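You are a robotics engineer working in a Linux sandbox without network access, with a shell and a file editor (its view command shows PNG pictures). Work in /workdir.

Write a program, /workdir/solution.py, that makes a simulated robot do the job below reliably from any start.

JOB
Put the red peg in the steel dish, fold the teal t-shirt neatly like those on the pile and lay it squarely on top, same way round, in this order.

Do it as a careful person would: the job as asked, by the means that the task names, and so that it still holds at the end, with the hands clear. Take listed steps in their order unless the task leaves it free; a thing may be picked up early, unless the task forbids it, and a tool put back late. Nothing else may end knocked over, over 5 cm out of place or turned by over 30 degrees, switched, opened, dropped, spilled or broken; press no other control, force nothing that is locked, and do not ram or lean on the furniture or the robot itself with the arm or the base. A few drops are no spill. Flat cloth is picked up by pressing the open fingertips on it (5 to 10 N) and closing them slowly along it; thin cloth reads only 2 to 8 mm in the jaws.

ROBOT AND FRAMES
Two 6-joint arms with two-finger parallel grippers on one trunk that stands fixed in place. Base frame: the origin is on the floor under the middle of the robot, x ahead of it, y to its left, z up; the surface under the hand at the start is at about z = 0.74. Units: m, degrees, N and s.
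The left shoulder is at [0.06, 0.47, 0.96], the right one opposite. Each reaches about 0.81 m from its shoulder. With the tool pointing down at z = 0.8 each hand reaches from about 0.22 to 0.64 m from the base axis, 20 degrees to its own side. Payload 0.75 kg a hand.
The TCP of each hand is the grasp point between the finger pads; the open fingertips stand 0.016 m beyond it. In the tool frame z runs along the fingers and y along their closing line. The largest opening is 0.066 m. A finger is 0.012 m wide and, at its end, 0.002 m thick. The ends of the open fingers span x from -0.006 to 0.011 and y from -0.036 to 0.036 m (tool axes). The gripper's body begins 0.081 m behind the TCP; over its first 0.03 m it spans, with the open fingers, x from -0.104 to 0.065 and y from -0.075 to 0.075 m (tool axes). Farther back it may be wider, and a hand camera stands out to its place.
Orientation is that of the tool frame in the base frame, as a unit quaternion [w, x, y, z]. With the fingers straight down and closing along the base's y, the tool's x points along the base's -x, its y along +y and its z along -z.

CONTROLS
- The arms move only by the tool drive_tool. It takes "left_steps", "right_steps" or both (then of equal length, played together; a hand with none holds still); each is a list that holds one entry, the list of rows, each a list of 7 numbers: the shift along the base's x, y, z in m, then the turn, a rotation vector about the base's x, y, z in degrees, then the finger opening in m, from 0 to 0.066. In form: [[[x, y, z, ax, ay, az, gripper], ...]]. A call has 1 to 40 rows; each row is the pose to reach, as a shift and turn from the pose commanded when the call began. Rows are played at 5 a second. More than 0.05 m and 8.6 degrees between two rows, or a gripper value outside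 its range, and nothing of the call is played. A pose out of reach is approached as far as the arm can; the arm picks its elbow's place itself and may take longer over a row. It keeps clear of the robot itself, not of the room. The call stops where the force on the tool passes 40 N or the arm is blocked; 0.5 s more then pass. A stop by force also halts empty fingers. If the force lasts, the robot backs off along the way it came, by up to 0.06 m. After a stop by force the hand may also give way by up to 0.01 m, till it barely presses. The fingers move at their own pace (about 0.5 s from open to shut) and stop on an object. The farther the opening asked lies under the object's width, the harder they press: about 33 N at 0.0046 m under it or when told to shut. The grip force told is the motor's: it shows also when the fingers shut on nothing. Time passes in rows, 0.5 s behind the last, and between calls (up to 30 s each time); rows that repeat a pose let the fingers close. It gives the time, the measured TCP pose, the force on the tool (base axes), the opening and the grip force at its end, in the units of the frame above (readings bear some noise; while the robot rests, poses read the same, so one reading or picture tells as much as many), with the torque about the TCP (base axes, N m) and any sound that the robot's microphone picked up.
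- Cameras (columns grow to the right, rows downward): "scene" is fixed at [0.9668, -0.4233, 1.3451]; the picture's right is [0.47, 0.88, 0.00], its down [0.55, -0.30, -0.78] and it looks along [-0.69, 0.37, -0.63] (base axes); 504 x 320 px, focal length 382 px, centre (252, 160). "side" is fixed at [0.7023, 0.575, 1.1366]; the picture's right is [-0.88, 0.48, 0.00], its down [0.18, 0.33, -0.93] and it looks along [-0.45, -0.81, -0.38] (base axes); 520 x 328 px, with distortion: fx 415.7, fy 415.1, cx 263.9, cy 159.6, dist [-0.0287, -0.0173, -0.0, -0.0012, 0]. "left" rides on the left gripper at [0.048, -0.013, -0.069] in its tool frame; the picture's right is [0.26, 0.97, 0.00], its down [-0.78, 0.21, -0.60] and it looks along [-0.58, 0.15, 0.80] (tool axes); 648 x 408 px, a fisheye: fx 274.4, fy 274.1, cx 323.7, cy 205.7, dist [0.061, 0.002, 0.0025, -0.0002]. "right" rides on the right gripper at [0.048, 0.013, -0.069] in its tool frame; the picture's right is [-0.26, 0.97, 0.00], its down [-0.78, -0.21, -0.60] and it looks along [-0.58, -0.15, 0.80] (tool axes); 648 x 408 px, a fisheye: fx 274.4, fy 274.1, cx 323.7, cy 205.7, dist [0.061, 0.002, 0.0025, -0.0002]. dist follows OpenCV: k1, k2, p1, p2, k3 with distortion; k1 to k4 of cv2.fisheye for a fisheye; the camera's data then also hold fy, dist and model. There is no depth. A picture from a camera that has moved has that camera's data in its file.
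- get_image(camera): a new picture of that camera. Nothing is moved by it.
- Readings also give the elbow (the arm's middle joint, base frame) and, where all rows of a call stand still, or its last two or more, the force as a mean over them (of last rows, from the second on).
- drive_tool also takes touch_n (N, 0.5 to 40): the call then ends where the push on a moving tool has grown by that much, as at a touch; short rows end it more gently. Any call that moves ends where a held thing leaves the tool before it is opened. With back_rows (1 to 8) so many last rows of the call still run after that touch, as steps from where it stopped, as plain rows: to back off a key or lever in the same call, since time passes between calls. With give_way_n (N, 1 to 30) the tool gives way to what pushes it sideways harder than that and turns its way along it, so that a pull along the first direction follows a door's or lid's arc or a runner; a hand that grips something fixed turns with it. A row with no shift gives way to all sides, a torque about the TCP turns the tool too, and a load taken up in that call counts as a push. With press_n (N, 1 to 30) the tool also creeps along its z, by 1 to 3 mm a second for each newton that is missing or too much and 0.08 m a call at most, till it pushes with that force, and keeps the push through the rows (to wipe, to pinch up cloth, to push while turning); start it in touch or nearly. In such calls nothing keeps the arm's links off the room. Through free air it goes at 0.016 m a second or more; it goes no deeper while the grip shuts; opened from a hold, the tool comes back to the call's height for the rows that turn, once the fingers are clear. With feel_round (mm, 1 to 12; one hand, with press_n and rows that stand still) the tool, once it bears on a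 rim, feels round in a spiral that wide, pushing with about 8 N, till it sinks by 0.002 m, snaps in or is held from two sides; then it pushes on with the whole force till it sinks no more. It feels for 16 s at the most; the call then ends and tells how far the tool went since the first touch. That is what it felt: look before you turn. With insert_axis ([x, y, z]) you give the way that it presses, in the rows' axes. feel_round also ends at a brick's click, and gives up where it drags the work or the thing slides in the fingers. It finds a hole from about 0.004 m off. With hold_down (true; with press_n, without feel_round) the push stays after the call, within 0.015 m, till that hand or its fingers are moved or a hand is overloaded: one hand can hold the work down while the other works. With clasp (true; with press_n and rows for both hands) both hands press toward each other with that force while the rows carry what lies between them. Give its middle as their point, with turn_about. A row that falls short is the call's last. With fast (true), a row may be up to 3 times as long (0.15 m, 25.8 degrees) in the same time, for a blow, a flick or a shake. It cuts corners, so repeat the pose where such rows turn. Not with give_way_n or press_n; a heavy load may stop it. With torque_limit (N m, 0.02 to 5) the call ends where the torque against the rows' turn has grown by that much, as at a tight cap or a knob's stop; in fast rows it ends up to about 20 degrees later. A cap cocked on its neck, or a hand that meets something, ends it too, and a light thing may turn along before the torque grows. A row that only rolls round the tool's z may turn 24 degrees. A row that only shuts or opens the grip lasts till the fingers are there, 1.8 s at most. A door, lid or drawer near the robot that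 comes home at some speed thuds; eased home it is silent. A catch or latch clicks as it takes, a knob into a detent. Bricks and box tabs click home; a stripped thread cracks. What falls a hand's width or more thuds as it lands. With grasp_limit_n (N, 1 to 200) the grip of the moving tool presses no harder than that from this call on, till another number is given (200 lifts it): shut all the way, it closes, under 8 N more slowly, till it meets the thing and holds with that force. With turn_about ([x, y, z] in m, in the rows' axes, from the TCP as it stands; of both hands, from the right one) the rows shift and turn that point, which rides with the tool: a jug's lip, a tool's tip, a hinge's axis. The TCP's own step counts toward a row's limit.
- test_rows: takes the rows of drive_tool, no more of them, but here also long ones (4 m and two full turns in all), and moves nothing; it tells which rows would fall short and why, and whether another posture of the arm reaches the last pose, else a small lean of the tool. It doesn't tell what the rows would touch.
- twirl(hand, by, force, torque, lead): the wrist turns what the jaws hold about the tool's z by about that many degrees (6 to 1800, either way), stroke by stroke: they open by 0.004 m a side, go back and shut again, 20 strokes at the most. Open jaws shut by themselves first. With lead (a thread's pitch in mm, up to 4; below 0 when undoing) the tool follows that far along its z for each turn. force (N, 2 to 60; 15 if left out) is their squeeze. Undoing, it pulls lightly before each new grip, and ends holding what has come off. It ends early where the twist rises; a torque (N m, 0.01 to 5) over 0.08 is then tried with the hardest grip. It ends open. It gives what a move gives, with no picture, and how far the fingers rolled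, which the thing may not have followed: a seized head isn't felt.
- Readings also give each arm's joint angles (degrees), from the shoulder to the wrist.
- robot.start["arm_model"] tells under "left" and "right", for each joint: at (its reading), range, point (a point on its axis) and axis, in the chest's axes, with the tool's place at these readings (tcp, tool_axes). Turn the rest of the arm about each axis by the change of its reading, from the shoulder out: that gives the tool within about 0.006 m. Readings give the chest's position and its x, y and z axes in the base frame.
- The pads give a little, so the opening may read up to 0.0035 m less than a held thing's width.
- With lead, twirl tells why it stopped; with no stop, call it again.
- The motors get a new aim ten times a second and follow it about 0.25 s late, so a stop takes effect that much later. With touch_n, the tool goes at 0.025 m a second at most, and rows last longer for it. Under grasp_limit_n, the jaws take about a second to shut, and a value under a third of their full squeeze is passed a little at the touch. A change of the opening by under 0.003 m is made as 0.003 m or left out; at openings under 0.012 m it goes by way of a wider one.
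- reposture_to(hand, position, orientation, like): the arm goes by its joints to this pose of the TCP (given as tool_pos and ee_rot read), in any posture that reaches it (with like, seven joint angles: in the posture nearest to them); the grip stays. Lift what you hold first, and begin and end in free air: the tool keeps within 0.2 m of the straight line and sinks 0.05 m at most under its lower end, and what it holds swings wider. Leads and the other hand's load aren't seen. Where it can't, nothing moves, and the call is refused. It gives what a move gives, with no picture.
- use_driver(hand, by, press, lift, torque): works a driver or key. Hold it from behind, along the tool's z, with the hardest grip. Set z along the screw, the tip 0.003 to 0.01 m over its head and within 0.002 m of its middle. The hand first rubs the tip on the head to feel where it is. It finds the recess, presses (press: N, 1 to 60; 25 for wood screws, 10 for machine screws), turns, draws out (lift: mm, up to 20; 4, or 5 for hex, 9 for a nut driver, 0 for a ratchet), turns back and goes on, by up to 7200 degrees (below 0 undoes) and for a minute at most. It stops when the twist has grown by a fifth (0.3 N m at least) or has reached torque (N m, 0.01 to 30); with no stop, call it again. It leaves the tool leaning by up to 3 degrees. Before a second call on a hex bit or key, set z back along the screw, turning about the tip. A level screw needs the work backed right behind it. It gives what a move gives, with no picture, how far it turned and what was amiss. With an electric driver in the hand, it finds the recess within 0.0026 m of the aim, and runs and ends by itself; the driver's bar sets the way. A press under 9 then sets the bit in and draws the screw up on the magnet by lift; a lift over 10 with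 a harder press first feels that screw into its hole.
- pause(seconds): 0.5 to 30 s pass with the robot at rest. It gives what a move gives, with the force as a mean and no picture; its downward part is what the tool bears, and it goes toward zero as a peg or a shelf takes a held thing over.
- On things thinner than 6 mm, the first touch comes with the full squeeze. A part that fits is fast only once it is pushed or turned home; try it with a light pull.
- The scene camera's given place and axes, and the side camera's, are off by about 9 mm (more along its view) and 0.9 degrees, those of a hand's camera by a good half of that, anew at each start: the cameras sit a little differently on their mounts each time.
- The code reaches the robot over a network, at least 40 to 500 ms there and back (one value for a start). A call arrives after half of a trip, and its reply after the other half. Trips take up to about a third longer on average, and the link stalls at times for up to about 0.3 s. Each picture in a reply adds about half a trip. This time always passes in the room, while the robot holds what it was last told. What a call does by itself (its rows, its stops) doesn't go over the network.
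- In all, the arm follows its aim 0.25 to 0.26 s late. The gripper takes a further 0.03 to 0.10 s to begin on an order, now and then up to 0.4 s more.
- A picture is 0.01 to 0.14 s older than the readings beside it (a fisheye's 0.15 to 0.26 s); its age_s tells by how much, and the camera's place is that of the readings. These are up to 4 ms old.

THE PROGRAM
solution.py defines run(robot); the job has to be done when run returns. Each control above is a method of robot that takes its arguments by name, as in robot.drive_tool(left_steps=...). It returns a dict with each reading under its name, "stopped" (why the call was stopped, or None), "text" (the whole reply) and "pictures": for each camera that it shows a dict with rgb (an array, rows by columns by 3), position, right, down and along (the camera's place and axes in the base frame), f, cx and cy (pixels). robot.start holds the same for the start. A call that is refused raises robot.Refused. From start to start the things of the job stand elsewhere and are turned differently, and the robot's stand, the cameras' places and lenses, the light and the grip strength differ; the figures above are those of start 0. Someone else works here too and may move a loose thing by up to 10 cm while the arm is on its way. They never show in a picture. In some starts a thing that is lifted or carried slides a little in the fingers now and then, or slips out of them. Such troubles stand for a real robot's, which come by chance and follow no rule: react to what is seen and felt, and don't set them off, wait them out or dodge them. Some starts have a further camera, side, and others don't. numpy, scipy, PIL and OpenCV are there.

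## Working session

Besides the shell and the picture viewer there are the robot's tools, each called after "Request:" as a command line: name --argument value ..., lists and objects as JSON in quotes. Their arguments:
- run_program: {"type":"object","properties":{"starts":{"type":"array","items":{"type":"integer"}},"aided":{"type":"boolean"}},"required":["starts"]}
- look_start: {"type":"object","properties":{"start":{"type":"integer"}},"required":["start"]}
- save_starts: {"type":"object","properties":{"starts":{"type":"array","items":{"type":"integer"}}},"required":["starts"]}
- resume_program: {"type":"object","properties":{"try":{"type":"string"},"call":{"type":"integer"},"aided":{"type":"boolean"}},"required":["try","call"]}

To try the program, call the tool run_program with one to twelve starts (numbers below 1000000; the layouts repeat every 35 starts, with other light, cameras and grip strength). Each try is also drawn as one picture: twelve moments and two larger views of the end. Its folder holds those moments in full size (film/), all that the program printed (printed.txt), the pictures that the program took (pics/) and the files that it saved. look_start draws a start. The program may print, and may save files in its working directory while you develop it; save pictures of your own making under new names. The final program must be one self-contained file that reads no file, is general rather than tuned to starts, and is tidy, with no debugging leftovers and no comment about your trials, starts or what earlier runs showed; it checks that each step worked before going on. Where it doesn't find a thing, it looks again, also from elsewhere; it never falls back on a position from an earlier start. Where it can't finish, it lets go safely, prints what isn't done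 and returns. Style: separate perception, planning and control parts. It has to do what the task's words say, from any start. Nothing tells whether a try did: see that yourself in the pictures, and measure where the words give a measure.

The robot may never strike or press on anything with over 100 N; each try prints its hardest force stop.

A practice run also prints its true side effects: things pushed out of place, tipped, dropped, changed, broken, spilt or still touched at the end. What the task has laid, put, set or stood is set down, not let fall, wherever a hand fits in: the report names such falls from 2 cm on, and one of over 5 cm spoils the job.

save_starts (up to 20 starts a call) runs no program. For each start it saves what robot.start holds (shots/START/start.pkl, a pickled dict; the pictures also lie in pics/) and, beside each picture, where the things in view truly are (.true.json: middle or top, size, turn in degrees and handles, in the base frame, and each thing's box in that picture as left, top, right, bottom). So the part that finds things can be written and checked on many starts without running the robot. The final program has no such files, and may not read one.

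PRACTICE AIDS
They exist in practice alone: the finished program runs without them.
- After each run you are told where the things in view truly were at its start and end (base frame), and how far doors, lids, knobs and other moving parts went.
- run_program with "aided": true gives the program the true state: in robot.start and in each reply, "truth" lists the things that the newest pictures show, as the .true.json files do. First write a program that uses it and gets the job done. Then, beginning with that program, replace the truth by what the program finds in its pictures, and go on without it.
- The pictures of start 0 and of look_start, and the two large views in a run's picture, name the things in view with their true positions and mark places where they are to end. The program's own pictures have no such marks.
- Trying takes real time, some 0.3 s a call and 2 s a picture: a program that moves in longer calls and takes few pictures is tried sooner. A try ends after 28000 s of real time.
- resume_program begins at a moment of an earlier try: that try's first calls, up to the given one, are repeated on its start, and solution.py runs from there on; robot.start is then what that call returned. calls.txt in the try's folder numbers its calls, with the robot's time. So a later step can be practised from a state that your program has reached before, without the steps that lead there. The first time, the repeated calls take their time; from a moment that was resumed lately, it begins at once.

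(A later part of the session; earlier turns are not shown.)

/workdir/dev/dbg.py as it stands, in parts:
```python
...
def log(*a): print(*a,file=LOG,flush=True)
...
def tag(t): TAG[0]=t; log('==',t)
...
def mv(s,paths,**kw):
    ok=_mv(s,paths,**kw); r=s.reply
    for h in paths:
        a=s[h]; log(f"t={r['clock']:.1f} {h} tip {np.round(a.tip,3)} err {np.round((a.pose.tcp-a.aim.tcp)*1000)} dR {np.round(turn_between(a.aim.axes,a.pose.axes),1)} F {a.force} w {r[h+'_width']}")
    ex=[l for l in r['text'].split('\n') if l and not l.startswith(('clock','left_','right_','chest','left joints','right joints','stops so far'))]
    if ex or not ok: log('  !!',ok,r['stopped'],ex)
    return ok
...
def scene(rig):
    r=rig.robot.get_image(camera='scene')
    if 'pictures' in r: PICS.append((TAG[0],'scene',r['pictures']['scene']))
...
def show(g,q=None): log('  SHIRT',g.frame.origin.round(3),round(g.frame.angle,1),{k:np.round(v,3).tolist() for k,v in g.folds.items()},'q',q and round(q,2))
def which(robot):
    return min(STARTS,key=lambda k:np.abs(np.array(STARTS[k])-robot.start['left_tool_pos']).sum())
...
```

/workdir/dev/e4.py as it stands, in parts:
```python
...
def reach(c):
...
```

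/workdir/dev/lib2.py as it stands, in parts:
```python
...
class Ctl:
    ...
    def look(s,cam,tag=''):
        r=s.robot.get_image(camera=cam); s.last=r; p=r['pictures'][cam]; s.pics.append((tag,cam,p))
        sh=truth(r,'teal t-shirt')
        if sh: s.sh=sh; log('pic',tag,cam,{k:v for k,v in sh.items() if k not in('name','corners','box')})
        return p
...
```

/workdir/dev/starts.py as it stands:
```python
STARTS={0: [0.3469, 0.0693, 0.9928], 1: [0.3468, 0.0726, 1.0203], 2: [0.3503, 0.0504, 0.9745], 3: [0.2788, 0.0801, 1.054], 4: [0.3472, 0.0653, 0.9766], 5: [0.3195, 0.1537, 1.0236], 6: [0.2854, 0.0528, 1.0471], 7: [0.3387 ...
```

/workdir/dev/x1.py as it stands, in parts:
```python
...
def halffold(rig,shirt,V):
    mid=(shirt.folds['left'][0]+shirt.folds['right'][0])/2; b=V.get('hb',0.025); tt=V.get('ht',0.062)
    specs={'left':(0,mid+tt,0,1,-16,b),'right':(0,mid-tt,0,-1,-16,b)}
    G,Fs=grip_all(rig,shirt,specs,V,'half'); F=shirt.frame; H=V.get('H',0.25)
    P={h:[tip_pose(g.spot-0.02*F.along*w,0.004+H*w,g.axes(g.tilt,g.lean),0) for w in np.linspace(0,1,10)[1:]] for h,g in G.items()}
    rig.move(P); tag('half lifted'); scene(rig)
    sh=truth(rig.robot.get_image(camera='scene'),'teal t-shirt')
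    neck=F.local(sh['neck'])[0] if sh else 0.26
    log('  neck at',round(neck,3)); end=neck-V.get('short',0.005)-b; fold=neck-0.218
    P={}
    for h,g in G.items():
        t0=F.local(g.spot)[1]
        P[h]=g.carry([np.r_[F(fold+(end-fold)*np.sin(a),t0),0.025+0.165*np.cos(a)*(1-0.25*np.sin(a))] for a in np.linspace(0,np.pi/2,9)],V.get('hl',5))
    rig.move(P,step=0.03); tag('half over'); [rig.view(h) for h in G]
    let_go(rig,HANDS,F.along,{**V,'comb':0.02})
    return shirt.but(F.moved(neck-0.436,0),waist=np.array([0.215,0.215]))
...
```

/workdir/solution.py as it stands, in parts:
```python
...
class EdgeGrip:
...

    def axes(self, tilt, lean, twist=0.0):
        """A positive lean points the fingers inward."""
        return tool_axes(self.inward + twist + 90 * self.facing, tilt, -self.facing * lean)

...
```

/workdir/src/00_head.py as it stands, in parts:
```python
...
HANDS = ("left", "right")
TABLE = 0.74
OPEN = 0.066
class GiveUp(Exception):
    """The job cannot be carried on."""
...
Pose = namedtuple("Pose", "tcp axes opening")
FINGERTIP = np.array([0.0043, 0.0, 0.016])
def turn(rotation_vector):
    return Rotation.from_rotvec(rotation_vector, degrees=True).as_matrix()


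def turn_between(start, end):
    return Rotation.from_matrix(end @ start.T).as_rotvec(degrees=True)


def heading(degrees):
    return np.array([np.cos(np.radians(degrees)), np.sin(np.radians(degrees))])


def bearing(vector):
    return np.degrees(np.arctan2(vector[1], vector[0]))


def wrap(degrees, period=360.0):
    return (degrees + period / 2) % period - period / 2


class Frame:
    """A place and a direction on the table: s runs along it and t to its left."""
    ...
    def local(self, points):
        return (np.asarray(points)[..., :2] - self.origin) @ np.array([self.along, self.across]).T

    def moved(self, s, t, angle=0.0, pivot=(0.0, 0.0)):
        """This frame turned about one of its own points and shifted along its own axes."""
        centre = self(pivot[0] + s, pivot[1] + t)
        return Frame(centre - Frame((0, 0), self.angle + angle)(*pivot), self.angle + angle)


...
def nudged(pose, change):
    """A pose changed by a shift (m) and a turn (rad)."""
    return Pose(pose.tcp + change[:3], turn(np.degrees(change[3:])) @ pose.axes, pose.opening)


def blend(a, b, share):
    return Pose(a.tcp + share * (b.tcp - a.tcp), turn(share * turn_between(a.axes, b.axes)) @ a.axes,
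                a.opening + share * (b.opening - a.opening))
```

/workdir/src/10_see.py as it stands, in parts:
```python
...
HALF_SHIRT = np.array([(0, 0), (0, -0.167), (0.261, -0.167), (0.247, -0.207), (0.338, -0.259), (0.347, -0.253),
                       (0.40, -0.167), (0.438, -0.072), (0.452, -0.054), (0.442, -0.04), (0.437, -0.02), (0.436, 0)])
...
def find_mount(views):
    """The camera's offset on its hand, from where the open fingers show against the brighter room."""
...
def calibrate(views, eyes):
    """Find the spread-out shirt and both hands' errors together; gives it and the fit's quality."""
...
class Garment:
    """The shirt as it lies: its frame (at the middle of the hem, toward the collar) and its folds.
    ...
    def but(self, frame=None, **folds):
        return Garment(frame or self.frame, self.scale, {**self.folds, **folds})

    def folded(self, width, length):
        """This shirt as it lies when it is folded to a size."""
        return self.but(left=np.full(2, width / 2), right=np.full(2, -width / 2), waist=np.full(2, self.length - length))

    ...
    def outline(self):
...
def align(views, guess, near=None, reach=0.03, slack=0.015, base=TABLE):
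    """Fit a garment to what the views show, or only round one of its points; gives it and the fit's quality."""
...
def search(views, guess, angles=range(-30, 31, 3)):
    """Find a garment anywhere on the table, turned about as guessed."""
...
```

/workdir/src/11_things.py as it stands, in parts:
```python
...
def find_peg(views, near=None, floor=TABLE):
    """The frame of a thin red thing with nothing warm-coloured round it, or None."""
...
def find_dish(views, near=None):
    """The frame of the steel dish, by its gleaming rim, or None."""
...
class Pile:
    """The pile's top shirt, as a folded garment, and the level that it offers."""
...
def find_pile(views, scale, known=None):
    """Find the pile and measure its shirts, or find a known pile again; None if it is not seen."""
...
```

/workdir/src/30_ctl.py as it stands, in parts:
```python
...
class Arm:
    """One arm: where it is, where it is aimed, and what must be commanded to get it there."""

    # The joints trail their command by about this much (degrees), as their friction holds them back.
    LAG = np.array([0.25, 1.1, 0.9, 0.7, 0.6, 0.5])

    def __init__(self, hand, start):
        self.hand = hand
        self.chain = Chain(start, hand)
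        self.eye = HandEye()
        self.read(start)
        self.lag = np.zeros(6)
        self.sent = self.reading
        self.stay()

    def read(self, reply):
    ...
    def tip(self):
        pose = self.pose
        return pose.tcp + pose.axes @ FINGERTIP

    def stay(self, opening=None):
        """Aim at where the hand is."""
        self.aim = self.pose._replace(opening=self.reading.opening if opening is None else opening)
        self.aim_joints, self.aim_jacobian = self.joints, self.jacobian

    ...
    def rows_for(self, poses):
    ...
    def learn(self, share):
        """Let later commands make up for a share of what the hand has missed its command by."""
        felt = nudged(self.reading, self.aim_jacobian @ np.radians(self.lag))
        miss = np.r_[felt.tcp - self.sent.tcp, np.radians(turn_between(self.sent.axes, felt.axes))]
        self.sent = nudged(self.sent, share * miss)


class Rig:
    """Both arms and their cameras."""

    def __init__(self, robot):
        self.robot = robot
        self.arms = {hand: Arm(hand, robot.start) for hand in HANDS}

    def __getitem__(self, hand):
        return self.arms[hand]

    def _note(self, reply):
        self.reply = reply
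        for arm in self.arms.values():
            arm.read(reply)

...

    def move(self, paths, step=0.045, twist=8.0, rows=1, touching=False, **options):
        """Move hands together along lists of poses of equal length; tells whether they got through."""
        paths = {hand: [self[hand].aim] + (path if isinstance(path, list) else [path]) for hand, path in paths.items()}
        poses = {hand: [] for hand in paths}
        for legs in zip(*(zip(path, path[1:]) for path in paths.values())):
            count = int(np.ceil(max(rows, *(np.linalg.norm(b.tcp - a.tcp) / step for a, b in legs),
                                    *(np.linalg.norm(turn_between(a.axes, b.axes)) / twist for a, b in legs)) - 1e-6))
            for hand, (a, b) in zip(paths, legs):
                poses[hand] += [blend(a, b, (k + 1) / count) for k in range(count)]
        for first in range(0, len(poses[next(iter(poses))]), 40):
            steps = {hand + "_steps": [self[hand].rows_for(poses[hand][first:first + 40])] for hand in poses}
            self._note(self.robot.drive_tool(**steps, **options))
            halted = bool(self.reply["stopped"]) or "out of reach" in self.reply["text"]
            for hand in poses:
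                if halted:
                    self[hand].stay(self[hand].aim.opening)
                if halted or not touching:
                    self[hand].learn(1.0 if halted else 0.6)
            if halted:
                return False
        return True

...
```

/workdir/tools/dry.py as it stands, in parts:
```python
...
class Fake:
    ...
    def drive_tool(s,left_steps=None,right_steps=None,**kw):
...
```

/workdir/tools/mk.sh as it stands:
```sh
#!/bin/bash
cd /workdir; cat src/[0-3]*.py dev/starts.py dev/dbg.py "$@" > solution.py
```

```bash
cd /workdir && cp -r src src_old9 && cat > src/20_plan.py <<'E'
# ======================================================================================
# Planning
# ======================================================================================

SHOULDERS = {"left": np.array([0.06, 0.47, 0.96]), "right": np.array([0.06, -0.47, 0.96])}
# The arm's links, its elbow's lowest place from the shoulder (out, up) and the front edge of the base (x, z).
FOREARM, STRETCH, HAND_LENGTH = 0.299, 0.58, 0.194
LOW_ELBOW = (0.284, 0.115)
BASE_EDGE = (0.168, 0.905)
GRIPPER_BODY = np.array([(x, side * y, z) for x, y in ((-0.104, 0.04), (-0.03, 0.075), (0.065, 0.075))
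                         for side in (-1, 1) for z in (-0.081, -0.111)])


def overreach(hand, pose):
    """By how far a pose lies beyond the arm's easy reach."""
    wrist = pose.tcp - HAND_LENGTH * pose.axes[:, 2] - SHOULDERS[hand]
    drop = max(LOW_ELBOW[1] - wrist[2] + 0.012, 0)
    return max(np.linalg.norm(wrist) - STRETCH, np.hypot(np.hypot(*wrist[:2]) - LOW_ELBOW[0], drop) - FOREARM)


def meets_base(pose):
    corners = pose.tcp + GRIPPER_BODY @ pose.axes.T
    return ((corners[:, 0] < BASE_EDGE[0]) & (corners[:, 2] < BASE_EDGE[1])).any()


def tip_pose(spot, height, axes, opening):
    """The pose with the fingertips over a spot and the lowest of them so high above the table."""
    rise = 0.005 * abs(axes[2, 0]) + opening / 2 * abs(axes[2, 1])
    return Pose(np.r_[spot, TABLE + height + rise] - axes @ FINGERTIP, axes, opening)


def tool_axes(yaw, tilt=0.0, lean=0.0):
    """Fingers down, with the camera facing yaw; tilt swings them that way and lean to the left of it."""
    return Rotation.from_euler("ZYX", [yaw, -tilt, lean], degrees=True).as_matrix() @ np.diag([-1.0, 1.0, -1.0])


def hand_pose(spot, height, yaw, tilt=0.0, lean=0.0, opening=OPEN):
    return tip_pose(spot, height, tool_axes(yaw, tilt, lean), opening)


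def reaching_pose(hand, spot, height, axes, opening=0.0):
    """Like tip_pose, but slanted as far as is needed to reach the spot or to keep off the base."""
    away = heading(bearing(spot - SHOULDERS[hand][:2]))
    pose = tip_pose(spot, height, axes, opening)
    for _ in range(32):
        if overreach(hand, pose) > 0:
            slant = [away[1], -away[0], 0]
        elif meets_base(pose):
            slant = [0, 1, 0]
        else:
            break
        pose = tip_pose(spot, height, turn(slant) @ pose.axes, opening)
    return pose


def look_pose(hand, spot, yaw=0.0, height=0.3, opening=OPEN):
    """A pose from which the hand's camera shows the surroundings of a spot."""
    spot = np.array(spot) - 0.05 * height * heading(yaw)
    while overreach(hand, hand_pose(spot, height, yaw, -8)) > 0:
        spot = spot - 0.005 * heading(bearing(spot - SHOULDERS[hand][:2]))
    while meets_base(hand_pose(spot, height, yaw, -8)):
        spot = spot + [0.005, 0]
    return hand_pose(spot, height, yaw, -8, opening=opening)


def slide_paths(start, end, spots, yaws, height):
    """Paths of fingertips that press on cloth and take it from one frame to another."""
    pivot = np.mean(list(spots.values()), 0)
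    angle = wrap(end.angle - start.angle)
    shift = start.local(end(*pivot)) - pivot
    shares = np.linspace(0, 1, 1 + int(max(2, np.linalg.norm(shift) / 0.02, abs(angle) / 5.5)))
    frames = [start.moved(*shift * share, angle * share, pivot) for share in shares]
    return {hand: [reaching_pose(hand, frame(*(spot + 0.02 * share * (spot - pivot))), height,
                                 tool_axes(yaws[hand] + angle * share)) for frame, share in zip(frames, shares)]
            for hand, spot in spots.items()}


class EdgeGrip:
    """A pinch across the cloth's edge: one finger pins the cloth, the other sweeps the edge against it.

    The camera faces along the edge, to the left (facing 1) or the right (-1) of the inward direction.
    """

    def __init__(self, hand, edge, inward, facing, bite, level=0.0, lean=0.0, sweep=0.015):
        self.hand, self.edge, self.inward, self.facing = hand, np.array(edge), inward, facing
        self.level, self.lean, self.opening = level, lean, min(bite + sweep, OPEN)
        self.spot = self.edge + bite * heading(inward)
        self.tilt = 0.0
        while self.tilt < 24 and overreach(hand, self.at_edge(0.0)) > 0:
            self.tilt += 1

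    def axes(self, lean, twist=0.0):
        """A positive lean points the fingers inward."""
        return tool_axes(self.inward + twist + 90 * self.facing, self.tilt, -self.facing * lean)

    def at_edge(self, height, shut=0.0):
        opening = self.opening * (1 - shut)
        return tip_pose(self.spot - opening / 2 * heading(self.inward), self.level + height, self.axes(self.lean), opening)

    def carry(self, points, leans, twists=0.0):
        """Poses through points (x, y, height), the lean and the twist changing evenly between two values."""
        leans, twists = (np.linspace(*np.broadcast_to(pair, 2), len(points)) for pair in (leans, twists))
        return [reaching_pose(self.hand, point[:2], point[2], self.axes(lean, twist))
                for point, lean, twist in zip(np.array(points), leans, twists)]


def arch(start, end, rise, heights):
    """Points on half an ellipse from one spot to another."""
    angles = np.linspace(0, np.pi, 13)[1:]
    shares = (1 - np.cos(angles)) / 2
    lift = rise * np.linalg.norm(end - start) / 2 * np.sin(angles)
    return np.c_[start + shares[:, None] * (end - start), np.interp(shares, (0, 1), heights) + lift]


def descent(start, end, heights, sag):
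    """Points from over one spot down to another, on a quarter ellipse or, with a sag of 1, on its chord."""
    shares = np.linspace(0, 1, 11)
    forward = np.sin(shares * np.pi / 2) * (1 - sag) + shares * sag
    down = (1 - np.cos(shares * np.pi / 2)) * (1 - sag) + shares * sag
    return np.c_[start + forward[:, None] * (end - start), np.interp(down, (0, 1), heights)]


def release_path(pose, direction, opening, comb):
    """Open a little, comb the cloth's edge flat along a direction and rise."""
    tcp = pose.tcp + [0, 0, opening / 2 * abs(pose.axes[2, 1])]
    steps = [(0, 0)] * 3 + [(comb * share, 0) for share in (1 / 3, 2 / 3, 1)] + [(comb, 0.025), (comb, 0.06)]
    return [Pose(tcp + np.r_[along * direction, up], pose.axes, opening) for along, up in steps]


E
python3 - <<'E'
s=open('/workdir/src/30_ctl.py').read()
s=s.replace('''class Rig:
''','''    def note_press(self):
        """Take in that pressing has carried the command on, beyond what the fingers touch."""
        along = self.sent.axes[:, 2]
        depth = self.GIVE * self.jacobian[2, 1] ** 2
        self.sent = self.sent._replace(tcp=self.sent.tcp + along * (depth - (self.sent.tcp - self.reading.tcp) @ along))


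class Rig:
''').replace('''        self.sent = nudged(self.sent, share * miss)


    def note_press''','''        self.sent = nudged(self.sent, share * miss)

    def note_press''')
s=s.replace('''0.6, 0.5])
''','''0.6, 0.5])
    # A pressing hand stays behind its command by this much (m) times the square of its reach (m).
    GIVE = 0.065
''')
a=s.index('    def move(self')
s=s[:a]+'''    def look(self, poses):
        """Take hands to poses and give what their cameras show there."""
        self.move(poses)
        return [self.view(hand) for hand in poses]

    def move(self, paths, step=0.045, twist=8.0, trust=0.6, **options):
        """Move hands together along lists of poses of equal length; tells whether they got through."""
        paths = {hand: [self[hand].aim] + (path if isinstance(path, list) else [path]) for hand, path in paths.items()}
        poses = {hand: [] for hand in paths}
        for legs in zip(*(zip(path, path[1:]) for path in paths.values())):
            count = int(np.ceil(max(1, *(np.linalg.norm(b.tcp - a.tcp) / step for a, b in legs),
                                    *(np.linalg.norm(turn_between(a.axes, b.axes)) / twist for a, b in legs)) - 1e-6))
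            for hand, (a, b) in zip(paths, legs):
                poses[hand] += [blend(a, b, (k + 1) / count) for k in range(count)]
        for first in range(0, len(poses[next(iter(poses))]), 40):
            steps = {hand + "_steps": [self[hand].rows_for(poses[hand][first:first + 40])] for hand in poses}
            self._note(self.robot.drive_tool(**steps, **options))
            halted = bool(self.reply["stopped"]) or "out of reach" in self.reply["text"]
            for hand in poses:
                if halted:
                    self[hand].stay(self[hand].aim.opening)
                    self[hand].learn(1.0)
                elif "press_n" in options:
                    self[hand].note_press()
                else:
                    self[hand].learn(trust)
            if halted:
                return False
        return True

    def press_along(self, paths, force=7.0):
        """Come down to the paths' first poses, then follow the paths with a steady push."""
        self.move({hand: raised(path[0], 0.012) for hand, path in paths.items()})
        self.move({hand: path[0] for hand, path in paths.items()}, step=0.01, trust=0.0)
        return self.move({hand: [path[0]] * 4 + path for hand, path in paths.items()}, press_n=force)

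    def rise(self, hands, height, opening=None):
        """Lift hands straight up, with the same opening or another."""
        aims = {hand: self[hand].aim if opening is None else self[hand].aim._replace(opening=opening) for hand in hands}
        return self.move({hand: raised(aim, height) for hand, aim in aims.items()}, step=0.03, trust=0.9)

    def holds_cloth(self, hand):
        return 0.0008 < self[hand].reading.opening < 0.02


'''
open('/workdir/src/30_ctl.py','w').write(s)
s=open('/workdir/src/00_head.py').read()
s=s.replace('''def blend(a''','''def raised(pose, height):
    return pose._replace(tcp=pose.tcp + [0, 0, height])


def blend(a''')
open('/workdir/src/00_head.py','w').write(s)
E
cat > src/40_job.py <<'E'
# ======================================================================================
# The job
# ======================================================================================

V = {}


class Job:
    def __init__(self, robot):
        self.rig = Rig(robot)
        self.shirt = self.pile = self.peg = self.dish = None

    # ---- Looking round ----

    def get_bearings(self):
        rig = self.rig
        tag('cal')
        views = [rig.view(hand, rig.robot.start) for hand in HANDS]
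        for left, right in ((((0.32, 0.20), 0.27, 0, 0), ((0.30, -0.15), 0.27, 0, 0)),
                            (((0.50, 0.22), 0.20, 0, 12), ((0.48, -0.14), 0.20, 20, 15)),
                            (((0.50, 0.27), 0.16, -80, 20), ((0.45, -0.10), 0.18, 80, 25)),
                            (((0.30, 0.30), 0.17, -60, 10), ((0.31, -0.05), 0.17, 60, 15))):
            views += rig.look({"left": hand_pose(*left), "right": hand_pose(*right)})
        for hand in HANDS:
            rig[hand].eye.mount = find_mount([view for view in views if view.eye is rig[hand].eye])
        self.shirt, quality = calibrate(views, [rig[hand].eye for hand in HANDS])
        show(self.shirt, quality)
        tag('side')
        views = [view for view in views if view.eye is rig["right"].eye]
        near = []
        for spot, yaw in (((0.33, -0.38), 80), ((0.40, -0.33), 0)):
            near += rig.look({"right": look_pose("right", spot, yaw, 0.32)})
        self.pile = find_pile(near + views[:2], self.shirt.scale)
        self.dish = find_dish(near + views)
        self.peg = find_peg(near[1:] + views[1:2])
        report(self)

    # ---- The peg ----

    def put_peg_in_dish(self):
        rig = self.rig
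        tag('peg')
        yaw = wrap(self.peg.angle - 20, 180) + 20
        peg = find_peg(rig.look({"right": look_pose("right", self.peg.origin, yaw, 0.12)}), self.peg.origin)
        yaw += wrap(peg.angle - yaw, 180)
        views = rig.look({"right": reaching_pose("right", peg.origin, 0.05, tool_axes(yaw), OPEN)})
        peg = find_peg(views, peg.origin) or peg
        yaw += wrap(peg.angle - yaw, 180)
        grip = reaching_pose("right", peg.origin, 0.003, tool_axes(yaw), 0.04)
        rig.move({"right": raised(grip, 0.025)})
        rig.move({"right": grip}, step=0.01, trust=0.0)
        rig.move({"right": [grip._replace(opening=0.0)] * 3}, trust=0.0)
        held_at = rig["right"].tip[2] - TABLE
        rig.rise(["right"], 0.12)
        rig.view("right")
        tag('dish')
        yaw += wrap(self.dish.angle - yaw, 180)
        views = rig.look({"right": look_pose("right", self.dish.origin - 0.03 * heading(yaw), yaw, 0.17, 0.0)})
        self.dish = find_dish(views, self.dish.origin) or self.dish
        down = reaching_pose("right", self.dish.origin, held_at + 0.006, tool_axes(yaw))
        rig.move({"right": raised(down, 0.045)})
        rig.move({"right": down}, step=0.012, trust=0.0)
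        rig.move({"right": [down._replace(opening=0.036)] * 3}, trust=0.0)
        rig.rise(["right"], 0.07)
        views = rig.look({"right": look_pose("right", self.dish.origin, yaw, 0.2)})
        self.peg, self.dish = find_peg(views, self.dish.origin, TABLE + 0.004), find_dish(views, self.dish.origin)
        report(self)

    # ---- The shirt ----

    def find_shirt(self, name):
        tag(name)
        middle = (self.shirt.outline.max(0) + self.shirt.outline.min(0)) / 2
        x, y = self.shirt.frame(*middle)
        views = self.rig.look({"left": look_pose("left", (x, y + 0.12)), "right": look_pose("right", (x, y - 0.2))})
        self.shirt, quality = search(views, self.shirt)
        show(self.shirt, quality)

    def slide(self, goal, spots, yaws):
        paths = slide_paths(self.shirt.frame, goal, {hand: np.array(spot) for hand, spot in spots.items()}, yaws, 0.006)
        self.rig.move({hand: raised(path[0], 0.1) for hand, path in paths.items()})
        self.rig.press_along(paths, V.get('sf', 6))
        self.rig.rise(HANDS, 0.06)
        self.shirt = self.shirt.but(goal)

    def pinch(self, places, name, lean=0.0, sweep=0.015):
        """Pinch the shirt's edge at places (point, inward angle, facing, bite); gives the grips and local frames."""
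        rig, grips, frames = self.rig, {}, {}

        def grip_in(hand, frame, extra):
            point, inward, facing, bite = places[hand]
            return EdgeGrip(hand, frame(*point), frame.angle + inward, facing, bite + extra, 0.0, lean, sweep)

        hands = list(places)
        for extra in (0.0, 0.006, 0.012):
            tag(name + ' hover')
            hover = {hand: grip_in(hand, frames.get(hand, self.shirt.frame), extra).at_edge(0.045 + self.shirt.thickness)
                     ._replace(opening=OPEN) for hand in hands}
            for hand, view in zip(hands, rig.look(hover)):
                frames[hand] = align([view], self.shirt, places[hand][0], 0.015, 0.003)[0].frame
                grips[hand] = grip_in(hand, frames[hand], extra)
                log('  local', hand, ((frames[hand](*places[hand][0]) - self.shirt.frame(*places[hand][0])) * 1000).round())
            rig.move({hand: grips[hand].at_edge(0.02 + self.shirt.thickness) for hand in hands})
            rig.press_along({hand: [grips[hand].at_edge(0.006 + self.shirt.thickness / 5, shut) for shut in np.linspace(0, 1, 9)]
                             for hand in hands})
            tag(name + ' pinch'); [rig.view(hand) for hand in hands]
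            hands = [hand for hand in hands if not rig.holds_cloth(hand)]
            if not hands:
                return grips, frames
            log('  MISSED', hands)
            rig.rise(hands, 0.04, 0.02)
        raise GiveUp("the cloth does not stay in the fingers")

    def fold_side(self, side, name):
        rig, k = self.rig, self.shirt.scale
        half = 0.0945
        mirror = {"left": half + V.get('wl', 0.008), "right": half + V.get('wr', -0.008)}
        bite = V.get('bite', 0.03)
        places = {"left": ((0.30 * k, side * 0.237 * k), -side * 90, -side, V.get('bl', bite)),
                  "right": ((0.025, side * 0.167 * k), -side * 90, side, bite)}
        grips, frames = self.pinch(places, name)
        paths = {}
        for hand, grip in grips.items():
            s, t = frames[hand].local(grip.spot)
            points = arch(grip.spot, frames[hand](s, 2 * side * mirror[hand] - t), V.get('rise', 0.7), (0.008, V.get('z1', 0.014)))
            paths[hand] = grip.carry(points, (0, -V.get('l1', 15)))
        rig.move({hand: path[:6] for hand, path in paths.items()}, step=0.03, trust=0.9)
        rig.move({hand: path[6:] for hand, path in paths.items()}, step=0.03)
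        tag(name + ' over'); [rig.view(hand) for hand in HANDS]
        rig.move({hand: release_path(rig[hand].aim, -side * self.shirt.frame.across, V.get('gr', 0.014), V.get('comb', 0.03)) for hand in HANDS})
        self.shirt = self.shirt.but(**{"left" if side > 0 else "right": side * np.array([half - 0.01, half])})

    def fold_in_half(self):
        rig, shirt = self.rig, self.shirt
        nape = HALF_SHIRT[-1, 0] * shirt.scale
        middle = (shirt.folds["left"] + shirt.folds["right"]) / 2
        bite = V.get('hb', 0.033)
        rig.move({"right": look_pose("right", shirt.frame(0.0, 0), 0, 0.2)})
        grips, frames = self.pinch({"left": ((nape, middle[1]), 180, 1, bite)}, 'half')
        grip, frame = grips["left"], shirt.frame
        top = V.get('H', 0.19)
        apex = frame(nape - bite - V.get('back', 0.04), middle[1])
        rig.move({"left": grip.carry(descent(apex, grip.spot, (top, 0.01), 1.0)[::-1], 0)}, step=0.03, trust=0.9)
        tag('half lifted'); scene(rig)
        guess = shirt.but(frame.moved(0.1, 0))
        best = (None, -1)
        view = rig.view("right")
        for shift in (0.04, 0.08, 0.12, 0.16):
            found = align([view], shirt.but(frame.moved(shift, 0)), (0, middle[0]), 0.03, 0.003)
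            best = max(best, found, key=lambda pair: pair[1])
        show(*best)
        frame = best[0].frame
        rig.move({"right": look_pose("right", frame(-0.2, 0), 0, 0.2)})
        end = frame(bite + V.get('short', 0.003), middle[0])
        rig.move({"left": grip.carry(descent(apex, end, (top, V.get('hz', 0.018)), V.get('sag', 0.4)), (0, -V.get('hl', 20)))}, step=0.03)
        tag('half over'); rig.view("left"); scene(rig)
        rig.move({"left": release_path(rig["left"].aim, -frame.along, 0.016, V.get('hcomb', 0.03))})
        self.shirt = shirt.but(Frame(frame(nape, middle[0]), frame.angle + 180)).folded(0.185, 0.23)

    def lay_on_pile(self):
        rig, shirt = self.rig, self.shirt
        tag('pile')
        views = rig.look({"left": look_pose("left", (0.35, 0.4)), "right": look_pose("right", self.pile.shirt.middle.origin, 85, 0.32)})[1:]
        self.pile = find_pile(views, shirt.scale, self.pile) or self.pile
        report(self)
        nape = HALF_SHIRT[-1, 0] * shirt.scale
        middle = np.mean([shirt.folds["left"], shirt.folds["right"]])
        bite = V.get('pb', 0.035)
        rig.move({"right": look_pose("right", shirt.frame(nape, 0), 0, 0.2)})
        grips, frames = self.pinch({"right": ((nape, middle), 180, -1, bite)}, 'bundle', V.get('pl', 6), 0.02)
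        grip = grips["right"]
        level = self.pile.top - TABLE
        length = shirt.folded_length - (shirt.length - nape) - bite
        goal = self.pile.shirt.frame
        twist = wrap(goal.angle - shirt.frame.angle)
        high = level + length + 0.05
        rig.move({"right": grip.carry(descent(grip.spot + 0.02 * shirt.frame.along, grip.spot, (high, 0.015), 1.0)[::-1], (grip.lean, 0))}, step=0.03, trust=0.9)
        tag('hanging'); scene(rig)
        end = goal(nape - bite, 0)
        start = end - (length + V.get('drag', 0.0)) * goal.along
        here = rig["right"].tip[:2]
        rig.move({"right": grip.carry([np.r_[here + (start - here) * w, high] for w in np.linspace(0, 1, 8)], 0, (0, twist))}, step=0.03, twist=6)
        scene(rig)
        rig.move({"right": grip.carry(descent(start, end, (level + length - V.get('dip', 0.0), level + V.get('pz', 0.012)), V.get('psag', 0.3)), (0, V.get('pl1', 20)), twist)}, step=0.02)
        tag('laid'); scene(rig); rig.view("right")
        rig.move({"right": release_path(rig["right"].aim, goal.along, V.get('pg', 0.02), V.get('pcomb', 0.03))})
        tag('end')
        rig.look({"right": look_pose("right", self.pile.shirt.middle.origin, 85, 0.3)}); scene(rig)
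        rig.look({"right": look_pose("right", self.pile.shirt.middle.origin, 0, 0.3)})

    def do(self):
        self.get_bearings()
        self.put_peg_in_dish()
        tag('slide1')
        self.slide(Frame((0.47, -0.10), 84), {"left": (0.33, 0.07), "right": (0.06, -0.07)}, {"left": -30, "right": 10})
        self.find_shirt('rot')
        self.fold_side(1, 'near')
        self.find_shirt('near')
        tag('slide2')
        self.slide(Frame((0.32, -0.11), 90), {"left": (0.39, -0.03), "right": (0.05, -0.025)}, {"left": -30, "right": 40})
        self.find_shirt('slid')
        self.fold_side(-1, 'far')
        self.find_shirt('far')
        self.fold_in_half()
        self.find_shirt('half')
        self.lay_on_pile()
E
python3 - <<'E'
s=open('/workdir/dev/dbg.py').read()
s=s.replace("'left joints','right joints','stops so far'))]","'left joints','right joints','stops so far'))and 'stops so far' not in l]")
s+='''def report(j):
    f=lambda F:F and (F.origin.round(3).tolist(),round(F.angle))
    log('  THINGS peg',f(j.peg),'dish',f(j.dish),'pile',j.pile and (f(j.pile.shirt.middle),np.round([j.pile.shirt.width,j.pile.shirt.folded_length,j.pile.top],3)))
def main(robot):
    V.update(VAR.get(which(robot),{})); log(V); Job(robot).do()
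'''
open('/workdir/dev/dbg.py','w').write(s)
E
sed -i 's/src\/\[0-3\]/src\/[0-4]/' tools/mk.sh
cat > tools/stubs.py <<'E'
def _F(n,off=0): t=f.T[n]; return S.Frame(t['centre'],t['yaw']+off)
S.find_peg=lambda *a,**k:_F('red peg'); S.find_dish=lambda *a,**k:_F('steel dish')
S.find_pile=lambda *a,**k:S.Pile(S.Garment(_F('folded orange t-shirt',90).moved(-0.3375,0),1.0).folded(0.189,0.229),0.80)
E
cat > dev/var.py <<'E'
VAR={0:{},3:dict(sag=1.0,pl=0,drag=0.02),6:dict(sag=0.0,comb=0.015,pb=0.045,psag=0.7),7:dict(H=0.12,back=0.06,sag=0.0,bl=0.024,pl=10),9:dict(l1=30,hl=35,pl1=35,drag=-0.02),11:dict(gr=0.025,z1=0.01,hb=0.026,pcomb=0.015),4:dict(rise=0.9,H=0.08,back=0.05,sag=0.5,pb=0.028),1:dict(bite=0.035,wr=-0.014,pb=0.045,pl=3,drag=0.03)}
E
tools/mk.sh dev/var.py && python3 tools/dry.py 0,3,6,7,9,11,4,1 | cut -c1-130
```

```text
EXC TypeError: <lambda>() takes 2 positional arguments but 5 were given
start 0 clock 45
EXC TypeError: <lambda>() takes 2 positional arguments but 5 were given
start 3 clock 44
EXC TypeError: <lambda>() takes 2 positional arguments but 5 were given
start 6 clock 45
EXC TypeError: <lambda>() takes 2 positional arguments but 5 were given
start 7 clock 45
EXC TypeError: <lambda>() takes 2 positional arguments but 5 were given
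start 9 clock 45
EXC TypeError: <lambda>() takes 2 positional arguments but 5 were given
start 11 clock 45
EXC TypeError: <lambda>() takes 2 positional arguments but 5 were given
start 4 clock 46
EXC TypeError: <lambda>() takes 2 positional arguments but 5 were given
start 1 clock 46
```

```bash
cd /workdir && cat >> tools/stubs.py <<'E'
S.align=lambda v,g,*a,**k:(g,1.0)
E
python3 tools/dry.py 0,3,6,7,9,11,4,1 | cut -c1-130
```

```text
start 0 clock 141
   == far over 3   WRIST left [0.294 0.188 0.773] [ 54.  20. 130. -26.  15. -11.]
start 3 clock 141
   == far over 3   WRIST left [0.294 0.188 0.773] [ 54.  20. 130. -26.  15. -11.]
start 6 clock 141
   == far over 2   WRIST left [0.299 0.188 0.773] [ 53.  20. 130. -25.  15. -13.]
start 7 clock 141
   == far pinch 1   WRIST left [0.308 0.189 0.771] [ 51.  21. 130. -21.  12. -18.]
   == far over 6   WRIST left [0.298 0.189 0.773] [ 52.  20. 131. -23.  12. -14.]
start 9 clock 141
   == far over 3   PLATE left [0.28  0.188 0.798]
   == far 1   PLATE left [0.283 0.192 0.851]
   == half over 1   UNREACHABLE left [ 0.32  -0.066  0.777] 0.0 [ 69.  69.  29. -15.  84.  75.]
start 11 clock 141
   == far pinch 1   WRIST left [0.314 0.188 0.767] [ 51.  22. 127. -23.  14. -17.]
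   == far over 6   WRIST left [0.304 0.188 0.77 ] [ 52.  21. 129. -24.  15. -14.]
start 4 clock 141
   == far over 3   WRIST left [0.294 0.188 0.773] [ 54.  20. 130. -26.  15. -11.]
start 1 clock 141
```

```bash
cd /workdir && python3 - <<'E'
s=open('src/20_plan.py').read()
s=s.replace('''    def axes(self, lean, twist=0.0):
        """A positive lean points the fingers inward."""
        return tool_axes(self.inward + twist + 90 * self.facing, self.tilt, -self.facing * lean)''','''    def axes(self, tilt, lean, twist=0.0):
        """A positive lean points the fingers inward."""
        return tool_axes(self.inward + twist + 90 * self.facing, tilt, -self.facing * lean)''')
s=s.replace('''self.level + height, self.axes(self.lean), opening)''','''self.level + height,
                        self.axes(self.tilt, self.lean), opening)''')
s=s.replace('''    def carry(self, points, leans, twists=0.0):''','''    def carry(self, points, leans, twists=0.0, tilts=0.0):''')
s=s.replace('''        leans, twists = (np.linspace(*np.broadcast_to(pair, 2), len(points)) for pair in (leans, twists))
        return [reaching_pose(self.hand, point[:2], point[2], self.axes(lean, twist))
                for point, lean, twist in zip(np.array(points), leans, twists)]''','''        angles = (np.linspace(*np.broadcast_to(pair, 2), len(points)) for pair in (tilts, leans, twists))
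        return [reaching_pose(self.hand, point[:2], point[2], self.axes(*angle))
                for point, *angle in zip(np.array(points), *angles)]''')
open('src/20_plan.py','w').write(s)
s=open('src/40_job.py').read()
s=s.replace("grip.carry(points, (0, -V.get('l1', 15)))","grip.carry(points, (0, -V.get('l1', 15)), 0, (grip.tilt, 0))")
open('src/40_job.py','w').write(s)
E
sed -i 's/l1=30/l1=22/' dev/var.py; tools/mk.sh dev/var.py && python3 tools/dry.py 0,3,6,7,9,11,4,1 | cut -c1-130
```

```text
start 0 clock 141
start 3 clock 141
start 6 clock 141
start 7 clock 141
start 9 clock 141
   == half over 1   UNREACHABLE left [ 0.32  -0.066  0.777] 0.0 [ 69.  69.  29. -15.  84.  75.]
start 11 clock 141
start 4 clock 141
start 1 clock 141
```

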